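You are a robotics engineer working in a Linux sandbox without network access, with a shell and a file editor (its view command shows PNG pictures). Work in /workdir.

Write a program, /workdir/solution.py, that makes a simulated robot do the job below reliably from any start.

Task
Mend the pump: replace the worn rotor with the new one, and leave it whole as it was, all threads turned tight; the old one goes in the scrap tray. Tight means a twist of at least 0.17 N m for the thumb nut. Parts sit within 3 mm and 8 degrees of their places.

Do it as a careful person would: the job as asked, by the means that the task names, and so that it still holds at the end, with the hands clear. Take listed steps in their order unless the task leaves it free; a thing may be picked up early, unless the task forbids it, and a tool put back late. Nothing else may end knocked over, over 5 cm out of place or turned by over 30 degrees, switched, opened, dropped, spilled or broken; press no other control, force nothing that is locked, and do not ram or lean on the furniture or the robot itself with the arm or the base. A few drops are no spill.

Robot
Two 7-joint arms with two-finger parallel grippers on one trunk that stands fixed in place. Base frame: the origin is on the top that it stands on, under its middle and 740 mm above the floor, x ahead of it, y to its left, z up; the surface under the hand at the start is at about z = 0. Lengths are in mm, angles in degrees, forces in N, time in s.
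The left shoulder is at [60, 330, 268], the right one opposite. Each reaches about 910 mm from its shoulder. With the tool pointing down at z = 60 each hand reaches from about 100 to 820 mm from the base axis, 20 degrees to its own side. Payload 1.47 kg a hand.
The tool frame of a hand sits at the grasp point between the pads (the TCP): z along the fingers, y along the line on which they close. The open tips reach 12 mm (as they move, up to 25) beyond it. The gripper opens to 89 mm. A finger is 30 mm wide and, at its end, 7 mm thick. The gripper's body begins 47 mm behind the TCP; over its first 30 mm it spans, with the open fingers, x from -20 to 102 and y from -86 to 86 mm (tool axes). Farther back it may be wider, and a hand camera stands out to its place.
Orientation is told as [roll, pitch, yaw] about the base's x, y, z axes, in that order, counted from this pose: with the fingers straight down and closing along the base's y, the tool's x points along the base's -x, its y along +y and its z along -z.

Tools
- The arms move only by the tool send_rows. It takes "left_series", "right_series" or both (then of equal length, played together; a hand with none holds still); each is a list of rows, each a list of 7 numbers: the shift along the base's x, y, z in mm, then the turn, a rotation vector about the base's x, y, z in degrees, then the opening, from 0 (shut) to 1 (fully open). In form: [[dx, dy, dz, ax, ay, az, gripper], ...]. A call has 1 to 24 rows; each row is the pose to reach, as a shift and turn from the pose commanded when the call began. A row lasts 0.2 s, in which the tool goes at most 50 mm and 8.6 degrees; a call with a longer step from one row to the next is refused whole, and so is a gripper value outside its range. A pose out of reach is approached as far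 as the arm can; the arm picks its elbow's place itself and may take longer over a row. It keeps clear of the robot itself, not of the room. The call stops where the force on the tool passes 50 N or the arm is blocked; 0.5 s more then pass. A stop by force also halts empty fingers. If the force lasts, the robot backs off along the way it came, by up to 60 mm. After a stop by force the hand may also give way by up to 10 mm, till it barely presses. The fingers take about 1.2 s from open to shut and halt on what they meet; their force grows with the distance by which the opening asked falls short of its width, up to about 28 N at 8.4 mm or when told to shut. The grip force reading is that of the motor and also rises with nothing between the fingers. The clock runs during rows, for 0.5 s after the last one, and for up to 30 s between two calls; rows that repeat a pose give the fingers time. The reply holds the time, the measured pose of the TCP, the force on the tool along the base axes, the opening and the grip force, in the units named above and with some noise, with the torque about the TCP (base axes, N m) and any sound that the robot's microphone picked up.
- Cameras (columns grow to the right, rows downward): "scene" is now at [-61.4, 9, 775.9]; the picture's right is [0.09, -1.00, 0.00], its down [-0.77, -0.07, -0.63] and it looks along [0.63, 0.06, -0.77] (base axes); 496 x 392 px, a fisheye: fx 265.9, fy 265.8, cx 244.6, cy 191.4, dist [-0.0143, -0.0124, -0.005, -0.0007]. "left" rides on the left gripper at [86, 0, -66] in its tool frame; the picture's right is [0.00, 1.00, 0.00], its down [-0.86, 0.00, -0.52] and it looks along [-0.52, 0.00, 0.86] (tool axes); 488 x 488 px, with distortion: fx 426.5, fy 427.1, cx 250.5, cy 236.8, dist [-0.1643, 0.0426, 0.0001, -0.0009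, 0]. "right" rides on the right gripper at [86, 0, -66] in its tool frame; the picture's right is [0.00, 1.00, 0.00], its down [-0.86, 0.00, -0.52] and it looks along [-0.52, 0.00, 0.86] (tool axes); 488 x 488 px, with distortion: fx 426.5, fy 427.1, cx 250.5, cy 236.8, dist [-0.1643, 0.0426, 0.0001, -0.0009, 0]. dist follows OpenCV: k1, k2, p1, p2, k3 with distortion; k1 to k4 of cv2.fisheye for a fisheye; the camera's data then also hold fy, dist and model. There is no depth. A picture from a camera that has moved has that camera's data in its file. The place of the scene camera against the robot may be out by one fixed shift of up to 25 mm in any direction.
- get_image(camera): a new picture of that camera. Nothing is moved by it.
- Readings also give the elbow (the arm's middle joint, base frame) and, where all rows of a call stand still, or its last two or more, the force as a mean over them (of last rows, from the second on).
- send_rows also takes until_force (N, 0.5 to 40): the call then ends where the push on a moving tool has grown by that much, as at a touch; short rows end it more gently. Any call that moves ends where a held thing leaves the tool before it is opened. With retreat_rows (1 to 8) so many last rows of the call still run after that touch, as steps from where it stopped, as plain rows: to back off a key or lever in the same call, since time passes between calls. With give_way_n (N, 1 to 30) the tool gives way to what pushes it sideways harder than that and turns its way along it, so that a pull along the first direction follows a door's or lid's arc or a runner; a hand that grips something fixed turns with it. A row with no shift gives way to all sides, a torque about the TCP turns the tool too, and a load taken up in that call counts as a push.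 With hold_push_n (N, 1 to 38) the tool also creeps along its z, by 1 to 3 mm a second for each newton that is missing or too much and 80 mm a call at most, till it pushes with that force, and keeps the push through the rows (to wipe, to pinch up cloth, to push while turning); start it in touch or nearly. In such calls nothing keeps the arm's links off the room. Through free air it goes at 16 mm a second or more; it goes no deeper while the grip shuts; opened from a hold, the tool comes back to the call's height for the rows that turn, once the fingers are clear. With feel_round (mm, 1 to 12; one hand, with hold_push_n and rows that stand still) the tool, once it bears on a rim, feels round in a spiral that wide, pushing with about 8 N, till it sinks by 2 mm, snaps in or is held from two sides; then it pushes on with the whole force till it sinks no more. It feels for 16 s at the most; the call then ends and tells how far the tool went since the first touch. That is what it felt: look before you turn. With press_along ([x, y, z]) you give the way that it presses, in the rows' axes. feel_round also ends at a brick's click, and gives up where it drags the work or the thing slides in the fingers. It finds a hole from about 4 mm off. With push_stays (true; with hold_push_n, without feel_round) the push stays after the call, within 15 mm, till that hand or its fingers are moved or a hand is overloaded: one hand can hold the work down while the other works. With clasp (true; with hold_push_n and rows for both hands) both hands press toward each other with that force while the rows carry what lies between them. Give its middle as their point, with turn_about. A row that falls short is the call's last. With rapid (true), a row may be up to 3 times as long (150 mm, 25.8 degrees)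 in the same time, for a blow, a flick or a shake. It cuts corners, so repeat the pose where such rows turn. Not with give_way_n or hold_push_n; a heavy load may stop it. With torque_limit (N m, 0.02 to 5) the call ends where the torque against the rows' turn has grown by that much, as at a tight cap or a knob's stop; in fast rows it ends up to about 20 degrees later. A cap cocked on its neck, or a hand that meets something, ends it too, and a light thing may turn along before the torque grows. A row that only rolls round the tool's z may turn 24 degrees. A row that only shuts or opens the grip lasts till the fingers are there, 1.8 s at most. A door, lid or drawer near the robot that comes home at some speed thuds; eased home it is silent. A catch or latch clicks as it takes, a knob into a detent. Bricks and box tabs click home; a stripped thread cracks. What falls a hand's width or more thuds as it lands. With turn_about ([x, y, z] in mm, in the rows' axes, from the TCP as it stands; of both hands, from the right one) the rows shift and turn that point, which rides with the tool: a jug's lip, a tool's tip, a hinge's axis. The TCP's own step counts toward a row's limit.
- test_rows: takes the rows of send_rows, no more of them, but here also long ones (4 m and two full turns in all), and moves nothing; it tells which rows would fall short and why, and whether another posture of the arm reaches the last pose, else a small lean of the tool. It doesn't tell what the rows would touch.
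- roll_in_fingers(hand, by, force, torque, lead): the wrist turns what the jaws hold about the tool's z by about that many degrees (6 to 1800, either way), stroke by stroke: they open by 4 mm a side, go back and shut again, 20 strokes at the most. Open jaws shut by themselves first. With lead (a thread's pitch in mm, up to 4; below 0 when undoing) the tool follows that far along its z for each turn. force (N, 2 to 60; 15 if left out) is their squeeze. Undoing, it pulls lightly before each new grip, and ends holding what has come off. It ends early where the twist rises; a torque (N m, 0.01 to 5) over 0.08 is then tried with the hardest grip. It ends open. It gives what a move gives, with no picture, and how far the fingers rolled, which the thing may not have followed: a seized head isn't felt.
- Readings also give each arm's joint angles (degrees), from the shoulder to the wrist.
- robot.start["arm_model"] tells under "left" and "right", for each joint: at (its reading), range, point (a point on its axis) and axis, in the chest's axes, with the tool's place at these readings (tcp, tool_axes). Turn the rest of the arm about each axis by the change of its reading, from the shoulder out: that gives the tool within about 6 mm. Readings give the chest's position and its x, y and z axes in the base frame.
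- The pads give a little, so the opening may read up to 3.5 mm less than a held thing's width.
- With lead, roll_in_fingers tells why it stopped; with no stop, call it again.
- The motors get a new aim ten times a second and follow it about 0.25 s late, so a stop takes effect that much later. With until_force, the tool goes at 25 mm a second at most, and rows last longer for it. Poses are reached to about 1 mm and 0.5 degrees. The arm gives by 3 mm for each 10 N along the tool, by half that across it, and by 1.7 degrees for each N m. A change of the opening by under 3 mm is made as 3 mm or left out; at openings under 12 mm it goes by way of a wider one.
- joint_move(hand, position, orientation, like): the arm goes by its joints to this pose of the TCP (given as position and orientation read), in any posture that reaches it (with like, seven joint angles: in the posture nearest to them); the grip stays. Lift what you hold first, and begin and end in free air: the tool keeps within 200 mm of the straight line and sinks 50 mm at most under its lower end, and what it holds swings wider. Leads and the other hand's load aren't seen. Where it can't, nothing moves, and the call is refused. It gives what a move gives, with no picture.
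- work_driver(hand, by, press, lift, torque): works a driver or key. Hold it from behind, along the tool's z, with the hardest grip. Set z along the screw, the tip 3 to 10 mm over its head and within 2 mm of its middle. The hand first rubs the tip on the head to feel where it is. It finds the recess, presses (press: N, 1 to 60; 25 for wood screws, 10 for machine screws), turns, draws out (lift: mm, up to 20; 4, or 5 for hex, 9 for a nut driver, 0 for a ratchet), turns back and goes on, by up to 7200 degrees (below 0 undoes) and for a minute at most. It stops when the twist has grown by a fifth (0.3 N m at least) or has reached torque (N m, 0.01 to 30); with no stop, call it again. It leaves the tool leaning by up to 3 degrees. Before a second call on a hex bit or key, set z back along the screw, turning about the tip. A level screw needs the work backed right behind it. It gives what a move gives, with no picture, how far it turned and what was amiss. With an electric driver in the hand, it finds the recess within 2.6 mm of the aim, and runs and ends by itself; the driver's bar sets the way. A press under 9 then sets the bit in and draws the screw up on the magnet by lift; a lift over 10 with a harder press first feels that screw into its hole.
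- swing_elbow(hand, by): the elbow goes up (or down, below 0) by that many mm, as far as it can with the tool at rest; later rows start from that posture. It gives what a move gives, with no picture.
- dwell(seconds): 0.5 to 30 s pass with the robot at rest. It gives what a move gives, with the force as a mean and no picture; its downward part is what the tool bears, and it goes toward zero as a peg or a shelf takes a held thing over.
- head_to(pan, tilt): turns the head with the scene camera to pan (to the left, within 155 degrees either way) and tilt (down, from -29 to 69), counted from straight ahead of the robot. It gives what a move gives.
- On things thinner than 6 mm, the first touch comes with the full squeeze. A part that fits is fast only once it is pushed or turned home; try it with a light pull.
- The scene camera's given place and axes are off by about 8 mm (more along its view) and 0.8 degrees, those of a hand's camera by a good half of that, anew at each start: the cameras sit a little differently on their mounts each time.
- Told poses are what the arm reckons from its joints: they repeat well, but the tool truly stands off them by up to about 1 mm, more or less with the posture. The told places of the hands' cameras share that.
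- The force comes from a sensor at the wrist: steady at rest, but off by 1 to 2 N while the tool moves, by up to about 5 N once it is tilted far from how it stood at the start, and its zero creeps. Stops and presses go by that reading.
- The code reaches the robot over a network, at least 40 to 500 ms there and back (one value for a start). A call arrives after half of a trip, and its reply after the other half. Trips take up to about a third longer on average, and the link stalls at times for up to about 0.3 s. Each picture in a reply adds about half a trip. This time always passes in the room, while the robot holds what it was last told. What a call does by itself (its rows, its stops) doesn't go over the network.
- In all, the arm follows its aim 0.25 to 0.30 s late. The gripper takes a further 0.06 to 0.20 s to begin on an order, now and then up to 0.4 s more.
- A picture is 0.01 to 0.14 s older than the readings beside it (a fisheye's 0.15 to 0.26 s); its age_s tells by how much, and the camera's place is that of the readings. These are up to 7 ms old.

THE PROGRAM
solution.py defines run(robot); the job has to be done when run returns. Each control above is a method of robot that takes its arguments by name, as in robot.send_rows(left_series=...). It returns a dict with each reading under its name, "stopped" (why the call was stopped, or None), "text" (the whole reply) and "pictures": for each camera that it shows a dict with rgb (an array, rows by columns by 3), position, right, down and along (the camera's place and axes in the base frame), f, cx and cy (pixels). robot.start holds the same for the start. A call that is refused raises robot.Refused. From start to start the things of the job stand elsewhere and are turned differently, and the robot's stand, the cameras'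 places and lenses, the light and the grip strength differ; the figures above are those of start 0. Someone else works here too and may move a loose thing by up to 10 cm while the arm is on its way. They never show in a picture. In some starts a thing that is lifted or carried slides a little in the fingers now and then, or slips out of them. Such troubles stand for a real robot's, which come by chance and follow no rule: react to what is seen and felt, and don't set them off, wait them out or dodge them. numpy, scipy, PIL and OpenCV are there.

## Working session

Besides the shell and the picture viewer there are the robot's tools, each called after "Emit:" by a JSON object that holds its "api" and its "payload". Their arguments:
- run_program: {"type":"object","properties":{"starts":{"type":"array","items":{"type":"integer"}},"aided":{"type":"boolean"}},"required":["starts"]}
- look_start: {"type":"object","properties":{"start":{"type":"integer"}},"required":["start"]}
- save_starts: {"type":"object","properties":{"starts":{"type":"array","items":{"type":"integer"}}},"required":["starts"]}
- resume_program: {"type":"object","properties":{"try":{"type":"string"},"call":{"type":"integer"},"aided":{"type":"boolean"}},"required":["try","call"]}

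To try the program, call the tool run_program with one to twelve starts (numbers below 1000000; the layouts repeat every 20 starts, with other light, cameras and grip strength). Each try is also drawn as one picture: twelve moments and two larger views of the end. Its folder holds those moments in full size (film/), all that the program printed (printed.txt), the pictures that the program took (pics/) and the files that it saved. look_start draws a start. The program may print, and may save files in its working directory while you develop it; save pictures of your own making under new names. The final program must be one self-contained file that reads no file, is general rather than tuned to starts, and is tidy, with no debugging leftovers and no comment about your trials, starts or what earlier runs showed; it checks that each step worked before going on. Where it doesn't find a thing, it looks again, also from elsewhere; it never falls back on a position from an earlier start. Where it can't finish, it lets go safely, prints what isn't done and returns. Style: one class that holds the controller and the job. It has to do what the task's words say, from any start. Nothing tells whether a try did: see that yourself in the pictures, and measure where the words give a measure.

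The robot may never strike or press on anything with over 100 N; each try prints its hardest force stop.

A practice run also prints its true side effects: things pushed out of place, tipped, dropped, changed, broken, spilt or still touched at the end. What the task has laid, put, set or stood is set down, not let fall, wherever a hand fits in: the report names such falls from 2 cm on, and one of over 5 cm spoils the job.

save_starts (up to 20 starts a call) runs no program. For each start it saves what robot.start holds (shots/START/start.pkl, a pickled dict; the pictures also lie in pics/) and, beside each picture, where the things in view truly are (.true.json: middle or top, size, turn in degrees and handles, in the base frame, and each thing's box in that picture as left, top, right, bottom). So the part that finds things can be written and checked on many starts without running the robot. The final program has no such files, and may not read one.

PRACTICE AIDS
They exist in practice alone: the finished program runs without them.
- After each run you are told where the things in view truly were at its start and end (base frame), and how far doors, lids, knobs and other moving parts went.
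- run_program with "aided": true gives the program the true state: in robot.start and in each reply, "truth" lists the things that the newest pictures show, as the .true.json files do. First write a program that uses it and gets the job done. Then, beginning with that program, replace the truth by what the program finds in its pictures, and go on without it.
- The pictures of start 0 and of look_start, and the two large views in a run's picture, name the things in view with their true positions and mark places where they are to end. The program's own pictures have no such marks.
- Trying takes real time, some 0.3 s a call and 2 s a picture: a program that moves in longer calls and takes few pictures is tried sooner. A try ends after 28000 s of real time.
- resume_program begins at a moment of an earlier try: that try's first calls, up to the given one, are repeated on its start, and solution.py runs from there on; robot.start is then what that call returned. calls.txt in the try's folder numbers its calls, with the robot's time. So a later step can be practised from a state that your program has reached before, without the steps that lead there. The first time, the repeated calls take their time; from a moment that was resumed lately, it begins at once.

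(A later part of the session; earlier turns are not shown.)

Emit:
{"api": "run_program", "payload": {"starts": [44,50,51,45,47,56,57,58,59,53], "aided": true}}

```text
start 44: the program ran to its end; ended at 447 s after 160 calls; force stops 0; side effects: none; picture: runs/033_start44/film.png
truly, at the start (base frame, mm): new rotor middle [250.0, -258.0, 18.0], turned 114.0 degrees; pump cover middle [360.0, -50.0, 87.0], turned -90.0 degrees; thumb nut middle [360.0, 2.0, 89.0], turned -90.0 degrees; thumb nut middle [360.0, -102.0, 89.0], turned -90.0 degrees; worn rotor middle [360.0, -50.0, 74.0], turned -90.0 degrees; scrap tray top [340.0, 200.0, 4.0], turned -90.0 degrees; scrap tray middle [340.0, 200.0, 14.0], turned -90.0 degrees; leaflet middle [689.0, -138.0, 133.0], turned -100.0 degrees
truly, at the end (base frame, mm): new rotor middle [250.0, -258.0, 18.0], turned 114.0 degrees; pump cover middle [202.0, -103.0, 13.0], turned -90.0 degrees; thumb nut middle [239.0, 6.0, 10.0], turned 126.0 degrees; thumb nut middle [358.0, -209.0, 10.0], turned 122.0 degrees; worn rotor middle [351.0, 316.0, 18.0], turned 170.0 degrees; scrap tray top [340.0, 200.0, 4.0], turned -90.0 degrees; scrap tray middle [340.0, 200.0, 14.0], turned -90.0 degrees
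  55  151.3 DROP right nut [-2 -162 67]
Could not take the right nut off: the right nut is not in the fingers.
  63  161.0 FOUND right nut at [-2 -160 10] tilt 0 in 5 calls 
  96  268.4 DROP cover [1 -0 132]
Could not take the cover off: the cover is not in the fingers.
 105  279.9 FOUND cover at [0 -1 87] tilt 0 in 6 calls 
 127  366.1 DROP worn rotor [-6 62 143]
Could not put the worn rotor in the tray: the worn rotor is not in the fingers.
 138  382.2 FOUND worn rotor at [0 -1 74] tilt 0 in 6 calls WRONG e 7.6 tilt 34
Could not put the worn rotor in the tray: the worn rotor did not come to stand where it should.
Could not put the worn rotor in the tray: the worn rotor did not come to stand where it should.
Could not put the worn rotor in the tray: the worn rotor did not come to stand where it should.
Could not put the worn rotor in the tray: the worn rotor did not come to stand where it should.
Could not put the worn rotor in the tray: the worn rotor did not come to stand where it should.
Could not put the worn rotor in the tray: the worn rotor did not come to stand where it should.
Not done: put the worn rotor in the tray, put the new rotor in, put the cover on, screw the right nut on, screw the left nut on
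 160  447.1 END wall 589

start 50: the program ran to its end; ended at 940 s after 553 calls; force stops 0; side effects: dp nut0 on the floor; picture: runs/033_start50/film.png
truly, at the start (base frame, mm): new rotor middle [234.0, -233.0, 18.0], turned -89.0 degrees; pump cover middle [360.0, 0.0, 87.0], turned -90.0 degrees; thumb nut middle [360.0, 52.0, 89.0], turned -90.0 degrees; thumb nut middle [360.0, -52.0, 89.0], turned -90.0 degrees; worn rotor middle [360.0, 0.0, 74.0], turned -90.0 degrees; scrap tray top [340.0, 250.0, 4.0], turned -90.0 degrees; scrap tray middle [340.0, 250.0, 14.0], turned -90.0 degrees; leaflet middle [696.0, -125.0, 133.0], turned -90.0 degrees
truly, at the end (base frame, mm): new rotor middle [360.0, 0.0, 74.0], turned 2.0 degrees; pump cover middle [360.0, 0.0, 87.0], turned -90.0 degrees; thumb nut middle [-850.0, -1897.0, -727.0], turned 83.0 degrees; thumb nut middle [360.0, -52.0, 88.0], turned 122.0 degrees; worn rotor middle [326.0, 259.0, 22.0], turned -56.0 degrees; scrap tray top [340.0, 250.0, 4.0], turned -90.0 degrees; scrap tray middle [340.0, 250.0, 14.0], turned -90.0 degrees
  54  153.0 DROP right nut [-1 -130 127]
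Could not take the right nut off: the right nut is not in the fingers.
  68  179.2 FOUND right nut at [152 -300 10] tilt 180 in 11 calls 
  87  219.2 FOUND right nut at [168 -318 13] tilt 90 in 6 calls 
 137  372.0 DROP left nut [-122 54 57]
Could not take the left nut off: the left nut is not in the fingers.
 146  383.2 FOUND left nut at [-123 54 10] tilt 0 in 6 calls 
 169  442.1 DROP worn rotor [-19 250 87]
Could not put the worn rotor in the tray: the worn rotor is not in the fingers.
 178  453.4 FOUND worn rotor at [-34 259 22] tilt 0 in 4 calls WRONG e 4.4 tilt 0
 193  485.8 DROP new rotor [1 -1 141]
Could not put the new rotor in: the new rotor is not in the fingers.
 205  510.6 FOUND new rotor at [0 -0 74] tilt 0 in 9 calls 
 214  541.4 DROP cover [-109 -38 75]
Could not put the cover on: the cover is not in the fingers.
 221  549.9 FOUND cover at [-153 -53 13] tilt 0 in 4 calls 
 230  567.6 DROP cover [1 -0 128]
Could not put the cover on: the cover is not in the fingers.
 239  580.3 FOUND cover at [0 -0 87] tilt 0 in 6 calls 
 252  639.7 DROP right nut [80 -180 70]
Could not screw the right nut on: the right nut is not in the fingers.
 263  653.5 FOUND right nut at [99 -213 10] tilt 0 in 8 calls 
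 313  782.4 DROP left nut [-30 52 126]
Could not screw the left nut on: the left nut is not in the fingers.
 358  855.4 FOUND left nut at [0 -52 88] tilt 0 in 42 calls WRONG e 159.5 tilt 2
Could not screw the left nut on: the right hand does not get there.
 404  872.8 FOUND left nut at [0 -52 88] tilt 0 in 6 calls WRONG e 153.1 tilt 0
Could not screw the left nut on: the right hand did not get through.
 411  879.1 FOUND left nut at [0 -52 88] tilt 0 in 6 calls WRONG e 161.0 tilt 5
Could not screw the left nut on: the right hand does not get there.
 457  896.4 FOUND left nut at [0 -52 88] tilt 0 in 6 calls WRONG e 158.5 tilt 25
Could not screw the left nut on: the right hand does not get there.
 503  913.2 FOUND left nut at [0 -52 88] tilt 0 in 6 calls WRONG e 155.3 tilt 0
Could not screw the left nut on: the right hand did not get through.
 510  919.6 FOUND left nut at [0 -52 88] tilt 0 in 6 calls WRONG e 164.1 tilt 7
Could not screw the left nut on: the right hand does not get there.
Not done: screw the left nut on
 553  939.6 END wall 1193

start 51: the program ran to its end; ended at 1781 s after 715 calls; force stops 0; side effects: dp nut1 on the floor; picture: runs/033_start51/film.png
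truly, at the start (base frame, mm): new rotor middle [233.0, -246.0, 18.0], turned 113.0 degrees; pump cover middle [310.0, 0.0, 87.0], turned -90.0 degrees; thumb nut middle [310.0, 52.0, 89.0], turned -90.0 degrees; thumb nut middle [310.0, -52.0, 89.0], turned -90.0 degrees; worn rotor middle [310.0, 0.0, 74.0], turned -90.0 degrees; scrap tray top [290.0, 250.0, 4.0], turned -90.0 degrees; leaflet middle [554.0, -85.0, 133.0], turned -74.0 degrees; scrap tray middle [290.0, 250.0, 14.0], turned -90.0 degrees
truly, at the end (base frame, mm): new rotor middle [233.0, -246.0, 18.0], turned 113.0 degrees; pump cover middle [310.0, 0.0, 87.0], turned -90.0 degrees; thumb nut middle [310.0, 52.0, 89.0], turned -90.0 degrees; worn rotor middle [310.0, 0.0, 74.0], turned -90.0 degrees; scrap tray top [290.0, 250.0, 4.0], turned -90.0 degrees; scrap tray middle [290.0, 250.0, 14.0], turned -90.0 degrees
  54  158.0 DROP right nut [1 -134 71]
Could not take the right nut off: the right nut is not in the fingers.
 162  424.3 NOTFOUND right nut [([310.0, 52.0, 89.0], 0)]
Could not take the right nut off: the right nut is not to be found.
 272  699.6 NOTFOUND right nut [([310.0, 52.0, 89.0], 0)]
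Could not take the right nut off: the right nut is not to be found.
 388  981.8 NOTFOUND right nut [([310.0, 52.0, 89.0], 0)]
Could not take the right nut off: the right nut is not to be found.
 494 1238.8 NOTFOUND right nut [([310.0, 52.0, 89.0], 0)]
Could not take the right nut off: the right nut is not to be found.
 603 1507.5 NOTFOUND right nut [([310.0, 52.0, 89.0], 0)]
Could not take the right nut off: the right nut is not to be found.
 712 1770.7 NOTFOUND right nut [([310.0, 52.0, 89.0], 0)]
Could not take the right nut off: the right nut is not to be found.
Not done: take the right nut off, take the left nut off, take the cover off, put the worn rotor in the tray, put the new rotor in, put the cover on, screw the right nut on, screw the left nut on
 715 1780.8 END wall 1838

start 45: the program ran to its end; ended at 849 s after 345 calls; force stops 0; side effects: none; picture: runs/033_start45/film.png
truly, at the start (base frame, mm): new rotor middle [136.0, -43.0, 18.0], turned 12.0 degrees; pump cover middle [310.0, -50.0, 87.0], turned -90.0 degrees; thumb nut middle [310.0, 2.0, 89.0], turned -90.0 degrees; thumb nut middle [310.0, -102.0, 89.0], turned -90.0 degrees; worn rotor middle [310.0, -50.0, 74.0], turned -90.0 degrees; scrap tray top [290.0, 200.0, 4.0], turned -90.0 degrees; leaflet middle [531.0, 35.0, 133.0], turned -85.0 degrees; scrap tray middle [290.0, 200.0, 14.0], turned -90.0 degrees
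truly, at the end (base frame, mm): new rotor middle [310.0, -50.0, 74.0], turned 180.0 degrees; pump cover middle [310.0, -50.0, 87.0], turned -90.0 degrees; thumb nut middle [310.0, 2.0, 88.0], turned 155.0 degrees; thumb nut middle [310.0, -102.0, 88.0], turned 78.0 degrees; worn rotor middle [290.0, 200.0, 22.0], turned 120.0 degrees; scrap tray top [290.0, 200.0, 4.0], turned -90.0 degrees; scrap tray middle [290.0, 200.0, 14.0], turned -90.0 degrees
 105  295.4 DROP worn rotor [-5 62 144]
Could not put the worn rotor in the tray: the worn rotor is not in the fingers.
 116  311.0 FOUND worn rotor at [0 -0 74] tilt 0 in 6 calls WRONG e 2.7 tilt 8
 154  402.5 DROP new rotor [0 -1 127]
Could not put the new rotor in: the new rotor is not in the fingers.
 163  413.5 FOUND new rotor at [0 -0 74] tilt 0 in 6 calls 
 174  443.9 DROP cover [1 -0 134]
Could not put the cover on: the cover is not in the fingers.
 183  455.4 FOUND cover at [0 -0 87] tilt 0 in 6 calls 
 198  516.6 DROP right nut [0 -52 131]
Could not screw the right nut on: the right nut is not in the fingers.
 207  528.3 FOUND right nut at [0 -52 93] tilt 0 in 6 calls 
 253  650.0 DROP left nut [-119 80 72]
Could not screw the left nut on: the left nut is not in the fingers.
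 264  663.3 FOUND left nut at [-113 128 10] tilt 180 in 8 calls 
 282  699.9 FOUND left nut at [-109 93 13] tilt 90 in 6 calls 
The pump is mended.
 345  848.8 END wall 1036

start 47: the program ran to its end; ended at 356 s after 129 calls; force stops 0; side effects: none; picture: runs/033_start47/film.png
truly, at the start (base frame, mm): new rotor middle [279.0, -41.0, 18.0], turned -51.0 degrees; pump cover middle [360.0, 100.0, 87.0], turned -90.0 degrees; thumb nut middle [360.0, 152.0, 89.0], turned -90.0 degrees; thumb nut middle [360.0, 48.0, 89.0], turned -90.0 degrees; worn rotor middle [360.0, 100.0, 74.0], turned -90.0 degrees; scrap tray top [340.0, 350.0, 4.0], turned -90.0 degrees; scrap tray middle [340.0, 350.0, 14.0], turned -90.0 degrees; leaflet middle [658.0, 210.0, 133.0], turned -99.0 degrees
truly, at the end (base frame, mm): new rotor middle [279.0, -41.0, 18.0], turned -51.0 degrees; pump cover middle [360.0, 100.0, 87.0], turned -90.0 degrees; thumb nut middle [356.0, 153.0, 94.0], turned 119.0 degrees; thumb nut middle [358.0, -53.0, 10.0], turned 149.0 degrees; worn rotor middle [360.0, 100.0, 74.0], turned -90.0 degrees; scrap tray top [340.0, 350.0, 4.0], turned -90.0 degrees; scrap tray middle [340.0, 350.0, 14.0], turned -90.0 degrees
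Could not take the right nut off: the right nut is not in the fingers.
  88  265.4 DROP left nut [-1 53 134]
Could not take the left nut off: the left nut is not in the fingers.
  97  278.4 FOUND left nut at [-4 54 94] tilt 29 in 6 calls 
Could not take the left nut off: the right hand does not get there.
 103  291.0 FOUND left nut at [-4 54 94] tilt 29 in 6 calls 
Could not take the left nut off: the right hand does not get there.
 109  304.0 FOUND left nut at [-4 54 94] tilt 29 in 6 calls 
Could not take the left nut off: the right hand does not get there.
 115  317.5 FOUND left nut at [-4 54 94] tilt 29 in 6 calls 
Could not take the left nut off: the right hand does not get there.
 121  329.8 FOUND left nut at [-4 54 94] tilt 29 in 6 calls 
Could not take the left nut off: the right hand does not get there.
 127  342.9 FOUND left nut at [-4 54 94] tilt 29 in 6 calls 
Could not take the left nut off: the right hand does not get there.
Not done: take the left nut off, take the cover off, put the worn rotor in the tray, put the new rotor in, put the cover on, screw the right nut on, screw the left nut on
 129  355.5 END wall 479

start 56: the program ran to its end; ended at 680 s after 278 calls; force stops 0; side effects: none; picture: runs/033_start56/film.png
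truly, at the start (base frame, mm): new rotor middle [295.0, -218.0, 18.0], turned -52.0 degrees; pump cover middle [360.0, 0.0, 87.0], turned -90.0 degrees; thumb nut middle [360.0, 52.0, 89.0], turned -90.0 degrees; thumb nut middle [360.0, -52.0, 89.0], turned -90.0 degrees; worn rotor middle [360.0, 0.0, 74.0], turned -90.0 degrees; scrap tray top [340.0, 250.0, 4.0], turned -90.0 degrees; leaflet middle [661.0, 13.0, 133.0], turned -99.0 degrees; scrap tray middle [340.0, 250.0, 14.0], turned -90.0 degrees
truly, at the end (base frame, mm): new rotor middle [360.0, 0.0, 74.0], turned -90.0 degrees; pump cover middle [360.0, 1.0, 87.0], turned -90.0 degrees; thumb nut middle [360.0, 52.0, 88.0], turned 62.0 degrees; thumb nut middle [360.0, -52.0, 88.0], turned 79.0 degrees; worn rotor middle [341.0, 250.0, 22.0], turned -44.0 degrees; scrap tray top [340.0, 250.0, 4.0], turned -90.0 degrees; scrap tray middle [340.0, 250.0, 14.0], turned -90.0 degrees
  92  260.0 DROP cover [-158 -53 66]
Could not take the cover off: the cover is not in the fingers.
  97  265.7 FOUND cover at [-157 -53 13] tilt 0 in 2 calls 
 125  333.1 DROP new rotor [-27 -93 144]
Could not put the new rotor in: the new rotor is not in the fingers.
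 133  347.2 FOUND new rotor at [-36 -123 18] tilt 0 in 5 calls 
 152  389.6 DROP cover [-109 -37 132]
Could not put the cover on: the cover is not in the fingers.
 157  395.0 FOUND cover at [-109 -37 13] tilt 0 in 2 calls 
 223  551.5 DROP left nut [-90 53 70]
Could not screw the left nut on: the left nut is not in the fingers.
 234  564.0 FOUND left nut at [-121 54 10] tilt 0 in 8 calls 
The pump is mended.
 278  680.2 END wall 786

start 57: the program ran to its end; ended at 499 s after 181 calls; force stops 0; side effects: dp worn was dropped, not set down; picture: runs/033_start57/film.png
truly, at the start (base frame, mm): new rotor middle [242.0, -210.0, 18.0], turned 110.0 degrees; pump cover middle [310.0, -50.0, 87.0], turned -90.0 degrees; thumb nut middle [310.0, 2.0, 89.0], turned -90.0 degrees; thumb nut middle [310.0, -102.0, 89.0], turned -90.0 degrees; worn rotor middle [310.0, -50.0, 74.0], turned -90.0 degrees; scrap tray top [290.0, 200.0, 4.0], turned -90.0 degrees; leaflet middle [580.0, -174.0, 133.0], turned -100.0 degrees; scrap tray middle [290.0, 200.0, 14.0], turned -90.0 degrees
truly, at the end (base frame, mm): new rotor middle [242.0, -210.0, 18.0], turned 110.0 degrees; pump cover middle [154.0, -112.0, 13.0], turned -90.0 degrees; thumb nut middle [186.0, 19.0, 10.0], turned 60.0 degrees; thumb nut middle [335.0, -210.0, 10.0], turned 126.0 degrees; worn rotor middle [226.0, 4.0, 17.0], turned -81.0 degrees; scrap tray top [289.0, 208.0, 4.0], turned -92.0 degrees; scrap tray middle [289.0, 208.0, 14.0], turned -92.0 degrees
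 105  306.5 DROP worn rotor [-11 134 144]
Could not put the worn rotor in the tray: the worn rotor is not in the fingers.
 133  375.1 FOUND worn rotor at [-84 54 17] tilt 126 in 23 calls 
Could not put the worn rotor in the tray: the left hand does not get there.
 142  396.4 FOUND worn rotor at [-84 54 17] tilt 126 in 6 calls 
Could not put the worn rotor in the tray: the left hand does not get there.
 151  418.2 FOUND worn rotor at [-84 54 17] tilt 126 in 6 calls 
Could not put the worn rotor in the tray: the left hand does not get there.
 160  441.6 FOUND worn rotor at [-84 54 17] tilt 126 in 6 calls 
Could not put the worn rotor in the tray: the left hand does not get there.
 169  462.0 FOUND worn rotor at [-84 54 17] tilt 126 in 6 calls 
Could not put the worn rotor in the tray: the left hand does not get there.
 178  482.4 FOUND worn rotor at [-84 54 17] tilt 126 in 6 calls 
Could not put the worn rotor in the tray: the left hand does not get there.
Not done: put the worn rotor in the tray, put the new rotor in, put the cover on, screw the right nut on, screw the left nut on
 181  499.2 END wall 642

start 58: the program ran to its end; ended at 236 s after 94 calls; force stops 0; side effects: none; picture: runs/033_start58/film.png
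truly, at the start (base frame, mm): new rotor middle [356.0, -121.0, 18.0], turned -148.0 degrees; pump cover middle [310.0, 100.0, 87.0], turned -90.0 degrees; thumb nut middle [310.0, 152.0, 89.0], turned -90.0 degrees; thumb nut middle [310.0, 48.0, 89.0], turned -90.0 degrees; worn rotor middle [310.0, 100.0, 74.0], turned -90.0 degrees; scrap tray top [290.0, 350.0, 4.0], turned -90.0 degrees; leaflet middle [541.0, 53.0, 133.0], turned -86.0 degrees; scrap tray middle [290.0, 350.0, 14.0], turned -90.0 degrees
truly, at the end (base frame, mm): new rotor middle [356.0, -121.0, 18.0], turned -148.0 degrees; pump cover middle [310.0, 100.0, 87.0], turned -90.0 degrees; thumb nut middle [310.0, 152.0, 89.0], turned -90.0 degrees; thumb nut middle [307.0, 48.0, 94.0], turned 122.0 degrees; worn rotor middle [310.0, 100.0, 74.0], turned -90.0 degrees; scrap tray top [290.0, 350.0, 4.0], turned -90.0 degrees; scrap tray middle [290.0, 350.0, 14.0], turned -90.0 degrees
  53  150.0 DROP right nut [-1 -52 131]
Could not take the right nut off: the right nut is not in the fingers.
  62  161.3 FOUND right nut at [-4 -51 94] tilt 23 in 6 calls 
Could not take the right nut off: the right hand does not get there.
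  68  173.3 FOUND right nut at [-4 -51 94] tilt 23 in 6 calls 
Could not take the right nut off: the right hand does not get there.
  74  186.0 FOUND right nut at [-4 -51 94] tilt 23 in 6 calls 
Could not take the right nut off: the right hand does not get there.
  80  198.1 FOUND right nut at [-4 -51 94] tilt 23 in 6 calls 
Could not take the right nut off: the right hand does not get there.
  86  210.2 FOUND right nut at [-4 -51 94] tilt 23 in 6 calls 
Could not take the right nut off: the right hand does not get there.
  92  222.5 FOUND right nut at [-4 -51 94] tilt 23 in 6 calls 
Could not take the right nut off: the right hand does not get there.
Not done: take the right nut off, take the left nut off, take the cover off, put the worn rotor in the tray, put the new rotor in, put the cover on, screw the right nut on, screw the left nut on
  94  236.1 END wall 334

start 59: the program ran to its end; ended at 979 s after 424 calls; force stops 0; side effects: none; picture: runs/033_start59/film.png
truly, at the start (base frame, mm): new rotor middle [422.0, 83.0, 18.0], turned -145.0 degrees; pump cover middle [360.0, -50.0, 87.0], turned -90.0 degrees; thumb nut middle [360.0, 2.0, 89.0], turned -90.0 degrees; thumb nut middle [360.0, -102.0, 89.0], turned -90.0 degrees; worn rotor middle [360.0, -50.0, 74.0], turned -90.0 degrees; scrap tray top [340.0, 200.0, 4.0], turned -90.0 degrees; scrap tray middle [340.0, 200.0, 14.0], turned -90.0 degrees; leaflet middle [624.0, 25.0, 133.0], turned -95.0 degrees
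truly, at the end (base frame, mm): new rotor middle [360.0, -50.0, 74.0], turned 1.0 degrees; pump cover middle [360.0, -51.0, 87.0], turned -90.0 degrees; thumb nut middle [360.0, 2.0, 88.0], turned -100.0 degrees; thumb nut middle [360.0, -102.0, 88.0], turned 80.0 degrees; worn rotor middle [339.0, 199.0, 22.0], turned -60.0 degrees; scrap tray top [340.0, 200.0, 4.0], turned -90.0 degrees; scrap tray middle [340.0, 200.0, 14.0], turned -90.0 degrees
  91  250.9 DROP cover [-55 -19 131]
Could not take the cover off: the cover is not in the fingers.
 109  283.9 FOUND cover at [1 -0 87] tilt 0 in 15 calls 
 115  329.7 DROP cover [-55 -18 133]
Could not take the cover off: the cover is not in the fingers.
 124  341.6 FOUND cover at [-112 -15 22] tilt 9 in 6 calls 
 146  398.1 DROP worn rotor [-7 94 145]
Could not put the worn rotor in the tray: the worn rotor is not in the fingers.
 195  497.2 DROP new rotor [63 134 88]
Could not put the new rotor in: the new rotor is not in the fingers.
 202  504.6 FOUND new rotor at [82 101 20] tilt 6 in 4 calls 
Could not put the cover on: the cover is not in the fingers.
 290  687.0 DROP left nut [-82 56 70]
Could not screw the left nut on: the left nut is not in the fingers.
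 303  701.8 FOUND left nut at [-118 -55 10] tilt 180 in 10 calls 
Could not screw the left nut on: the left nut is not in the fingers.
 332  754.0 DROP left nut [0 53 129]
Could not screw the left nut on: the left nut is not in the fingers.
 362  814.5 FOUND left nut at [177 291 12] tilt 90 in 27 calls 
The pump is mended.
 424  978.7 END wall 1173

start 53: the program ran to its end; ended at 838 s after 357 calls; force stops 0; side effects: none; picture: runs/033_start53/film.png
truly, at the start (base frame, mm): new rotor middle [459.0, -266.0, 18.0], turned -167.0 degrees; pump cover middle [360.0, -100.0, 87.0], turned -90.0 degrees; thumb nut middle [360.0, -48.0, 89.0], turned -90.0 degrees; thumb nut middle [360.0, -152.0, 89.0], turned -90.0 degrees; worn rotor middle [360.0, -100.0, 74.0], turned -90.0 degrees; scrap tray top [340.0, 150.0, 4.0], turned -90.0 degrees; scrap tray middle [340.0, 150.0, 14.0], turned -90.0 degrees
truly, at the end (base frame, mm): new rotor middle [360.0, -100.0, 74.0], turned 0.0 degrees; pump cover middle [360.0, -99.0, 87.0], turned -90.0 degrees; thumb nut middle [251.0, -64.0, 9.0], turned 123.0 degrees; thumb nut middle [200.0, -350.0, 10.0], turned 112.0 degrees; worn rotor middle [341.0, 151.0, 22.0], turned -90.0 degrees; scrap tray top [340.0, 150.0, 4.0], turned -90.0 degrees
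  90  255.0 DROP cover [0 1 132]
Could not take the cover off: the cover is not in the fingers.
  99  265.9 FOUND cover at [-0 1 87] tilt 0 in 6 calls 
Could not take the cover off: the cover is not in the fingers.
 145  421.1 DROP new rotor [75 -125 144]
Could not put the new rotor in: the new rotor is not in the fingers.
 150  426.9 FOUND new rotor at [75 -125 18] tilt 0 in 2 calls 
 168  461.9 DROP cover [-111 99 132]
Could not put the cover on: the cover is not in the fingers.
 177  475.3 FOUND cover at [-110 88 24] tilt 10 in 6 calls 
 213  555.9 DROP right nut [-2 -106 134]
Could not screw the right nut on: the right nut is not in the fingers.
 231  583.6 FOUND right nut at [69 -88 10] tilt 0 in 15 calls 
 256  643.5 DROP right nut [1 -51 134]
Could not screw the right nut on: the right nut is not in the fingers.
 291  704.2 FOUND right nut at [-109 37 9] tilt 0 in 32 calls 
Could not screw the right nut on: the right hand does not get there.
Could not screw the right nut on: the right hand does not get there.
Could not screw the right nut on: the right hand does not get there.
Could not screw the right nut on: the right hand does not get there.
Could not screw the right nut on: the right hand does not get there.
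Not done: screw the right nut on, screw the left nut on
 357  838.4 END wall 1018
```

```bash
cd /workdir; ls; ls dev; wc -l dev/core.py; ls runs | tail -30
```

```text
__pycache__
dev
pics
runs
shots
solution.py
start0
a.png
b.png
base.py
build.sh
core.py
core_v1.py
core_v2.py
core_v3a.py
core_v3b.py
core_v3c.py
core_v3d.py
core_v3e.py
core_v3f.py
core_v4.py
dims1.py
dims2.py
drop.py
e1.py
e2.py
e3.py
e4.py
e5.py
grid.py
hook.py
lg.sh
m_left_0.png
m_left_1.png
m_right_0.png
m_right_1.png
m_scene_0.png
m_scene_1.png
mkresume.py
mont.py
moved.py
off.py
parts
res2.py
resume.py
shove.py
shove2.py
show.py
t1.py
t10.py
t11.py
t12.py
t13.py
t14.py
t15.py
t16.py
t17.py
t18.py
t19.py
t2.py
t20.py
t21.py
t22.py
t23.py
t24.py
t25.py
t26.py
t27.py
t28.py
t29.py
t3.py
t30.py
t3b.py
t4.py
t5.py
t6.py
t7.py
t8.py
t9.py
vis.py
x1.py
x2.py
x3.py
x4.py
x5.py
x6.py
1298 dev/core.py
028_start65
028_start69
028_start70
028_start71
029_start100
029_start101
029_start102
029_start103
029_start104
029_start105
029_start106
029_start107
029_start108
029_start109
029_start110
029_start111
030_start104
030_start111
031_start104
032_start104
033_start44
033_start45
033_start47
033_start50
033_start51
033_start53
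033_start56
033_start57
033_start58
033_start59
```

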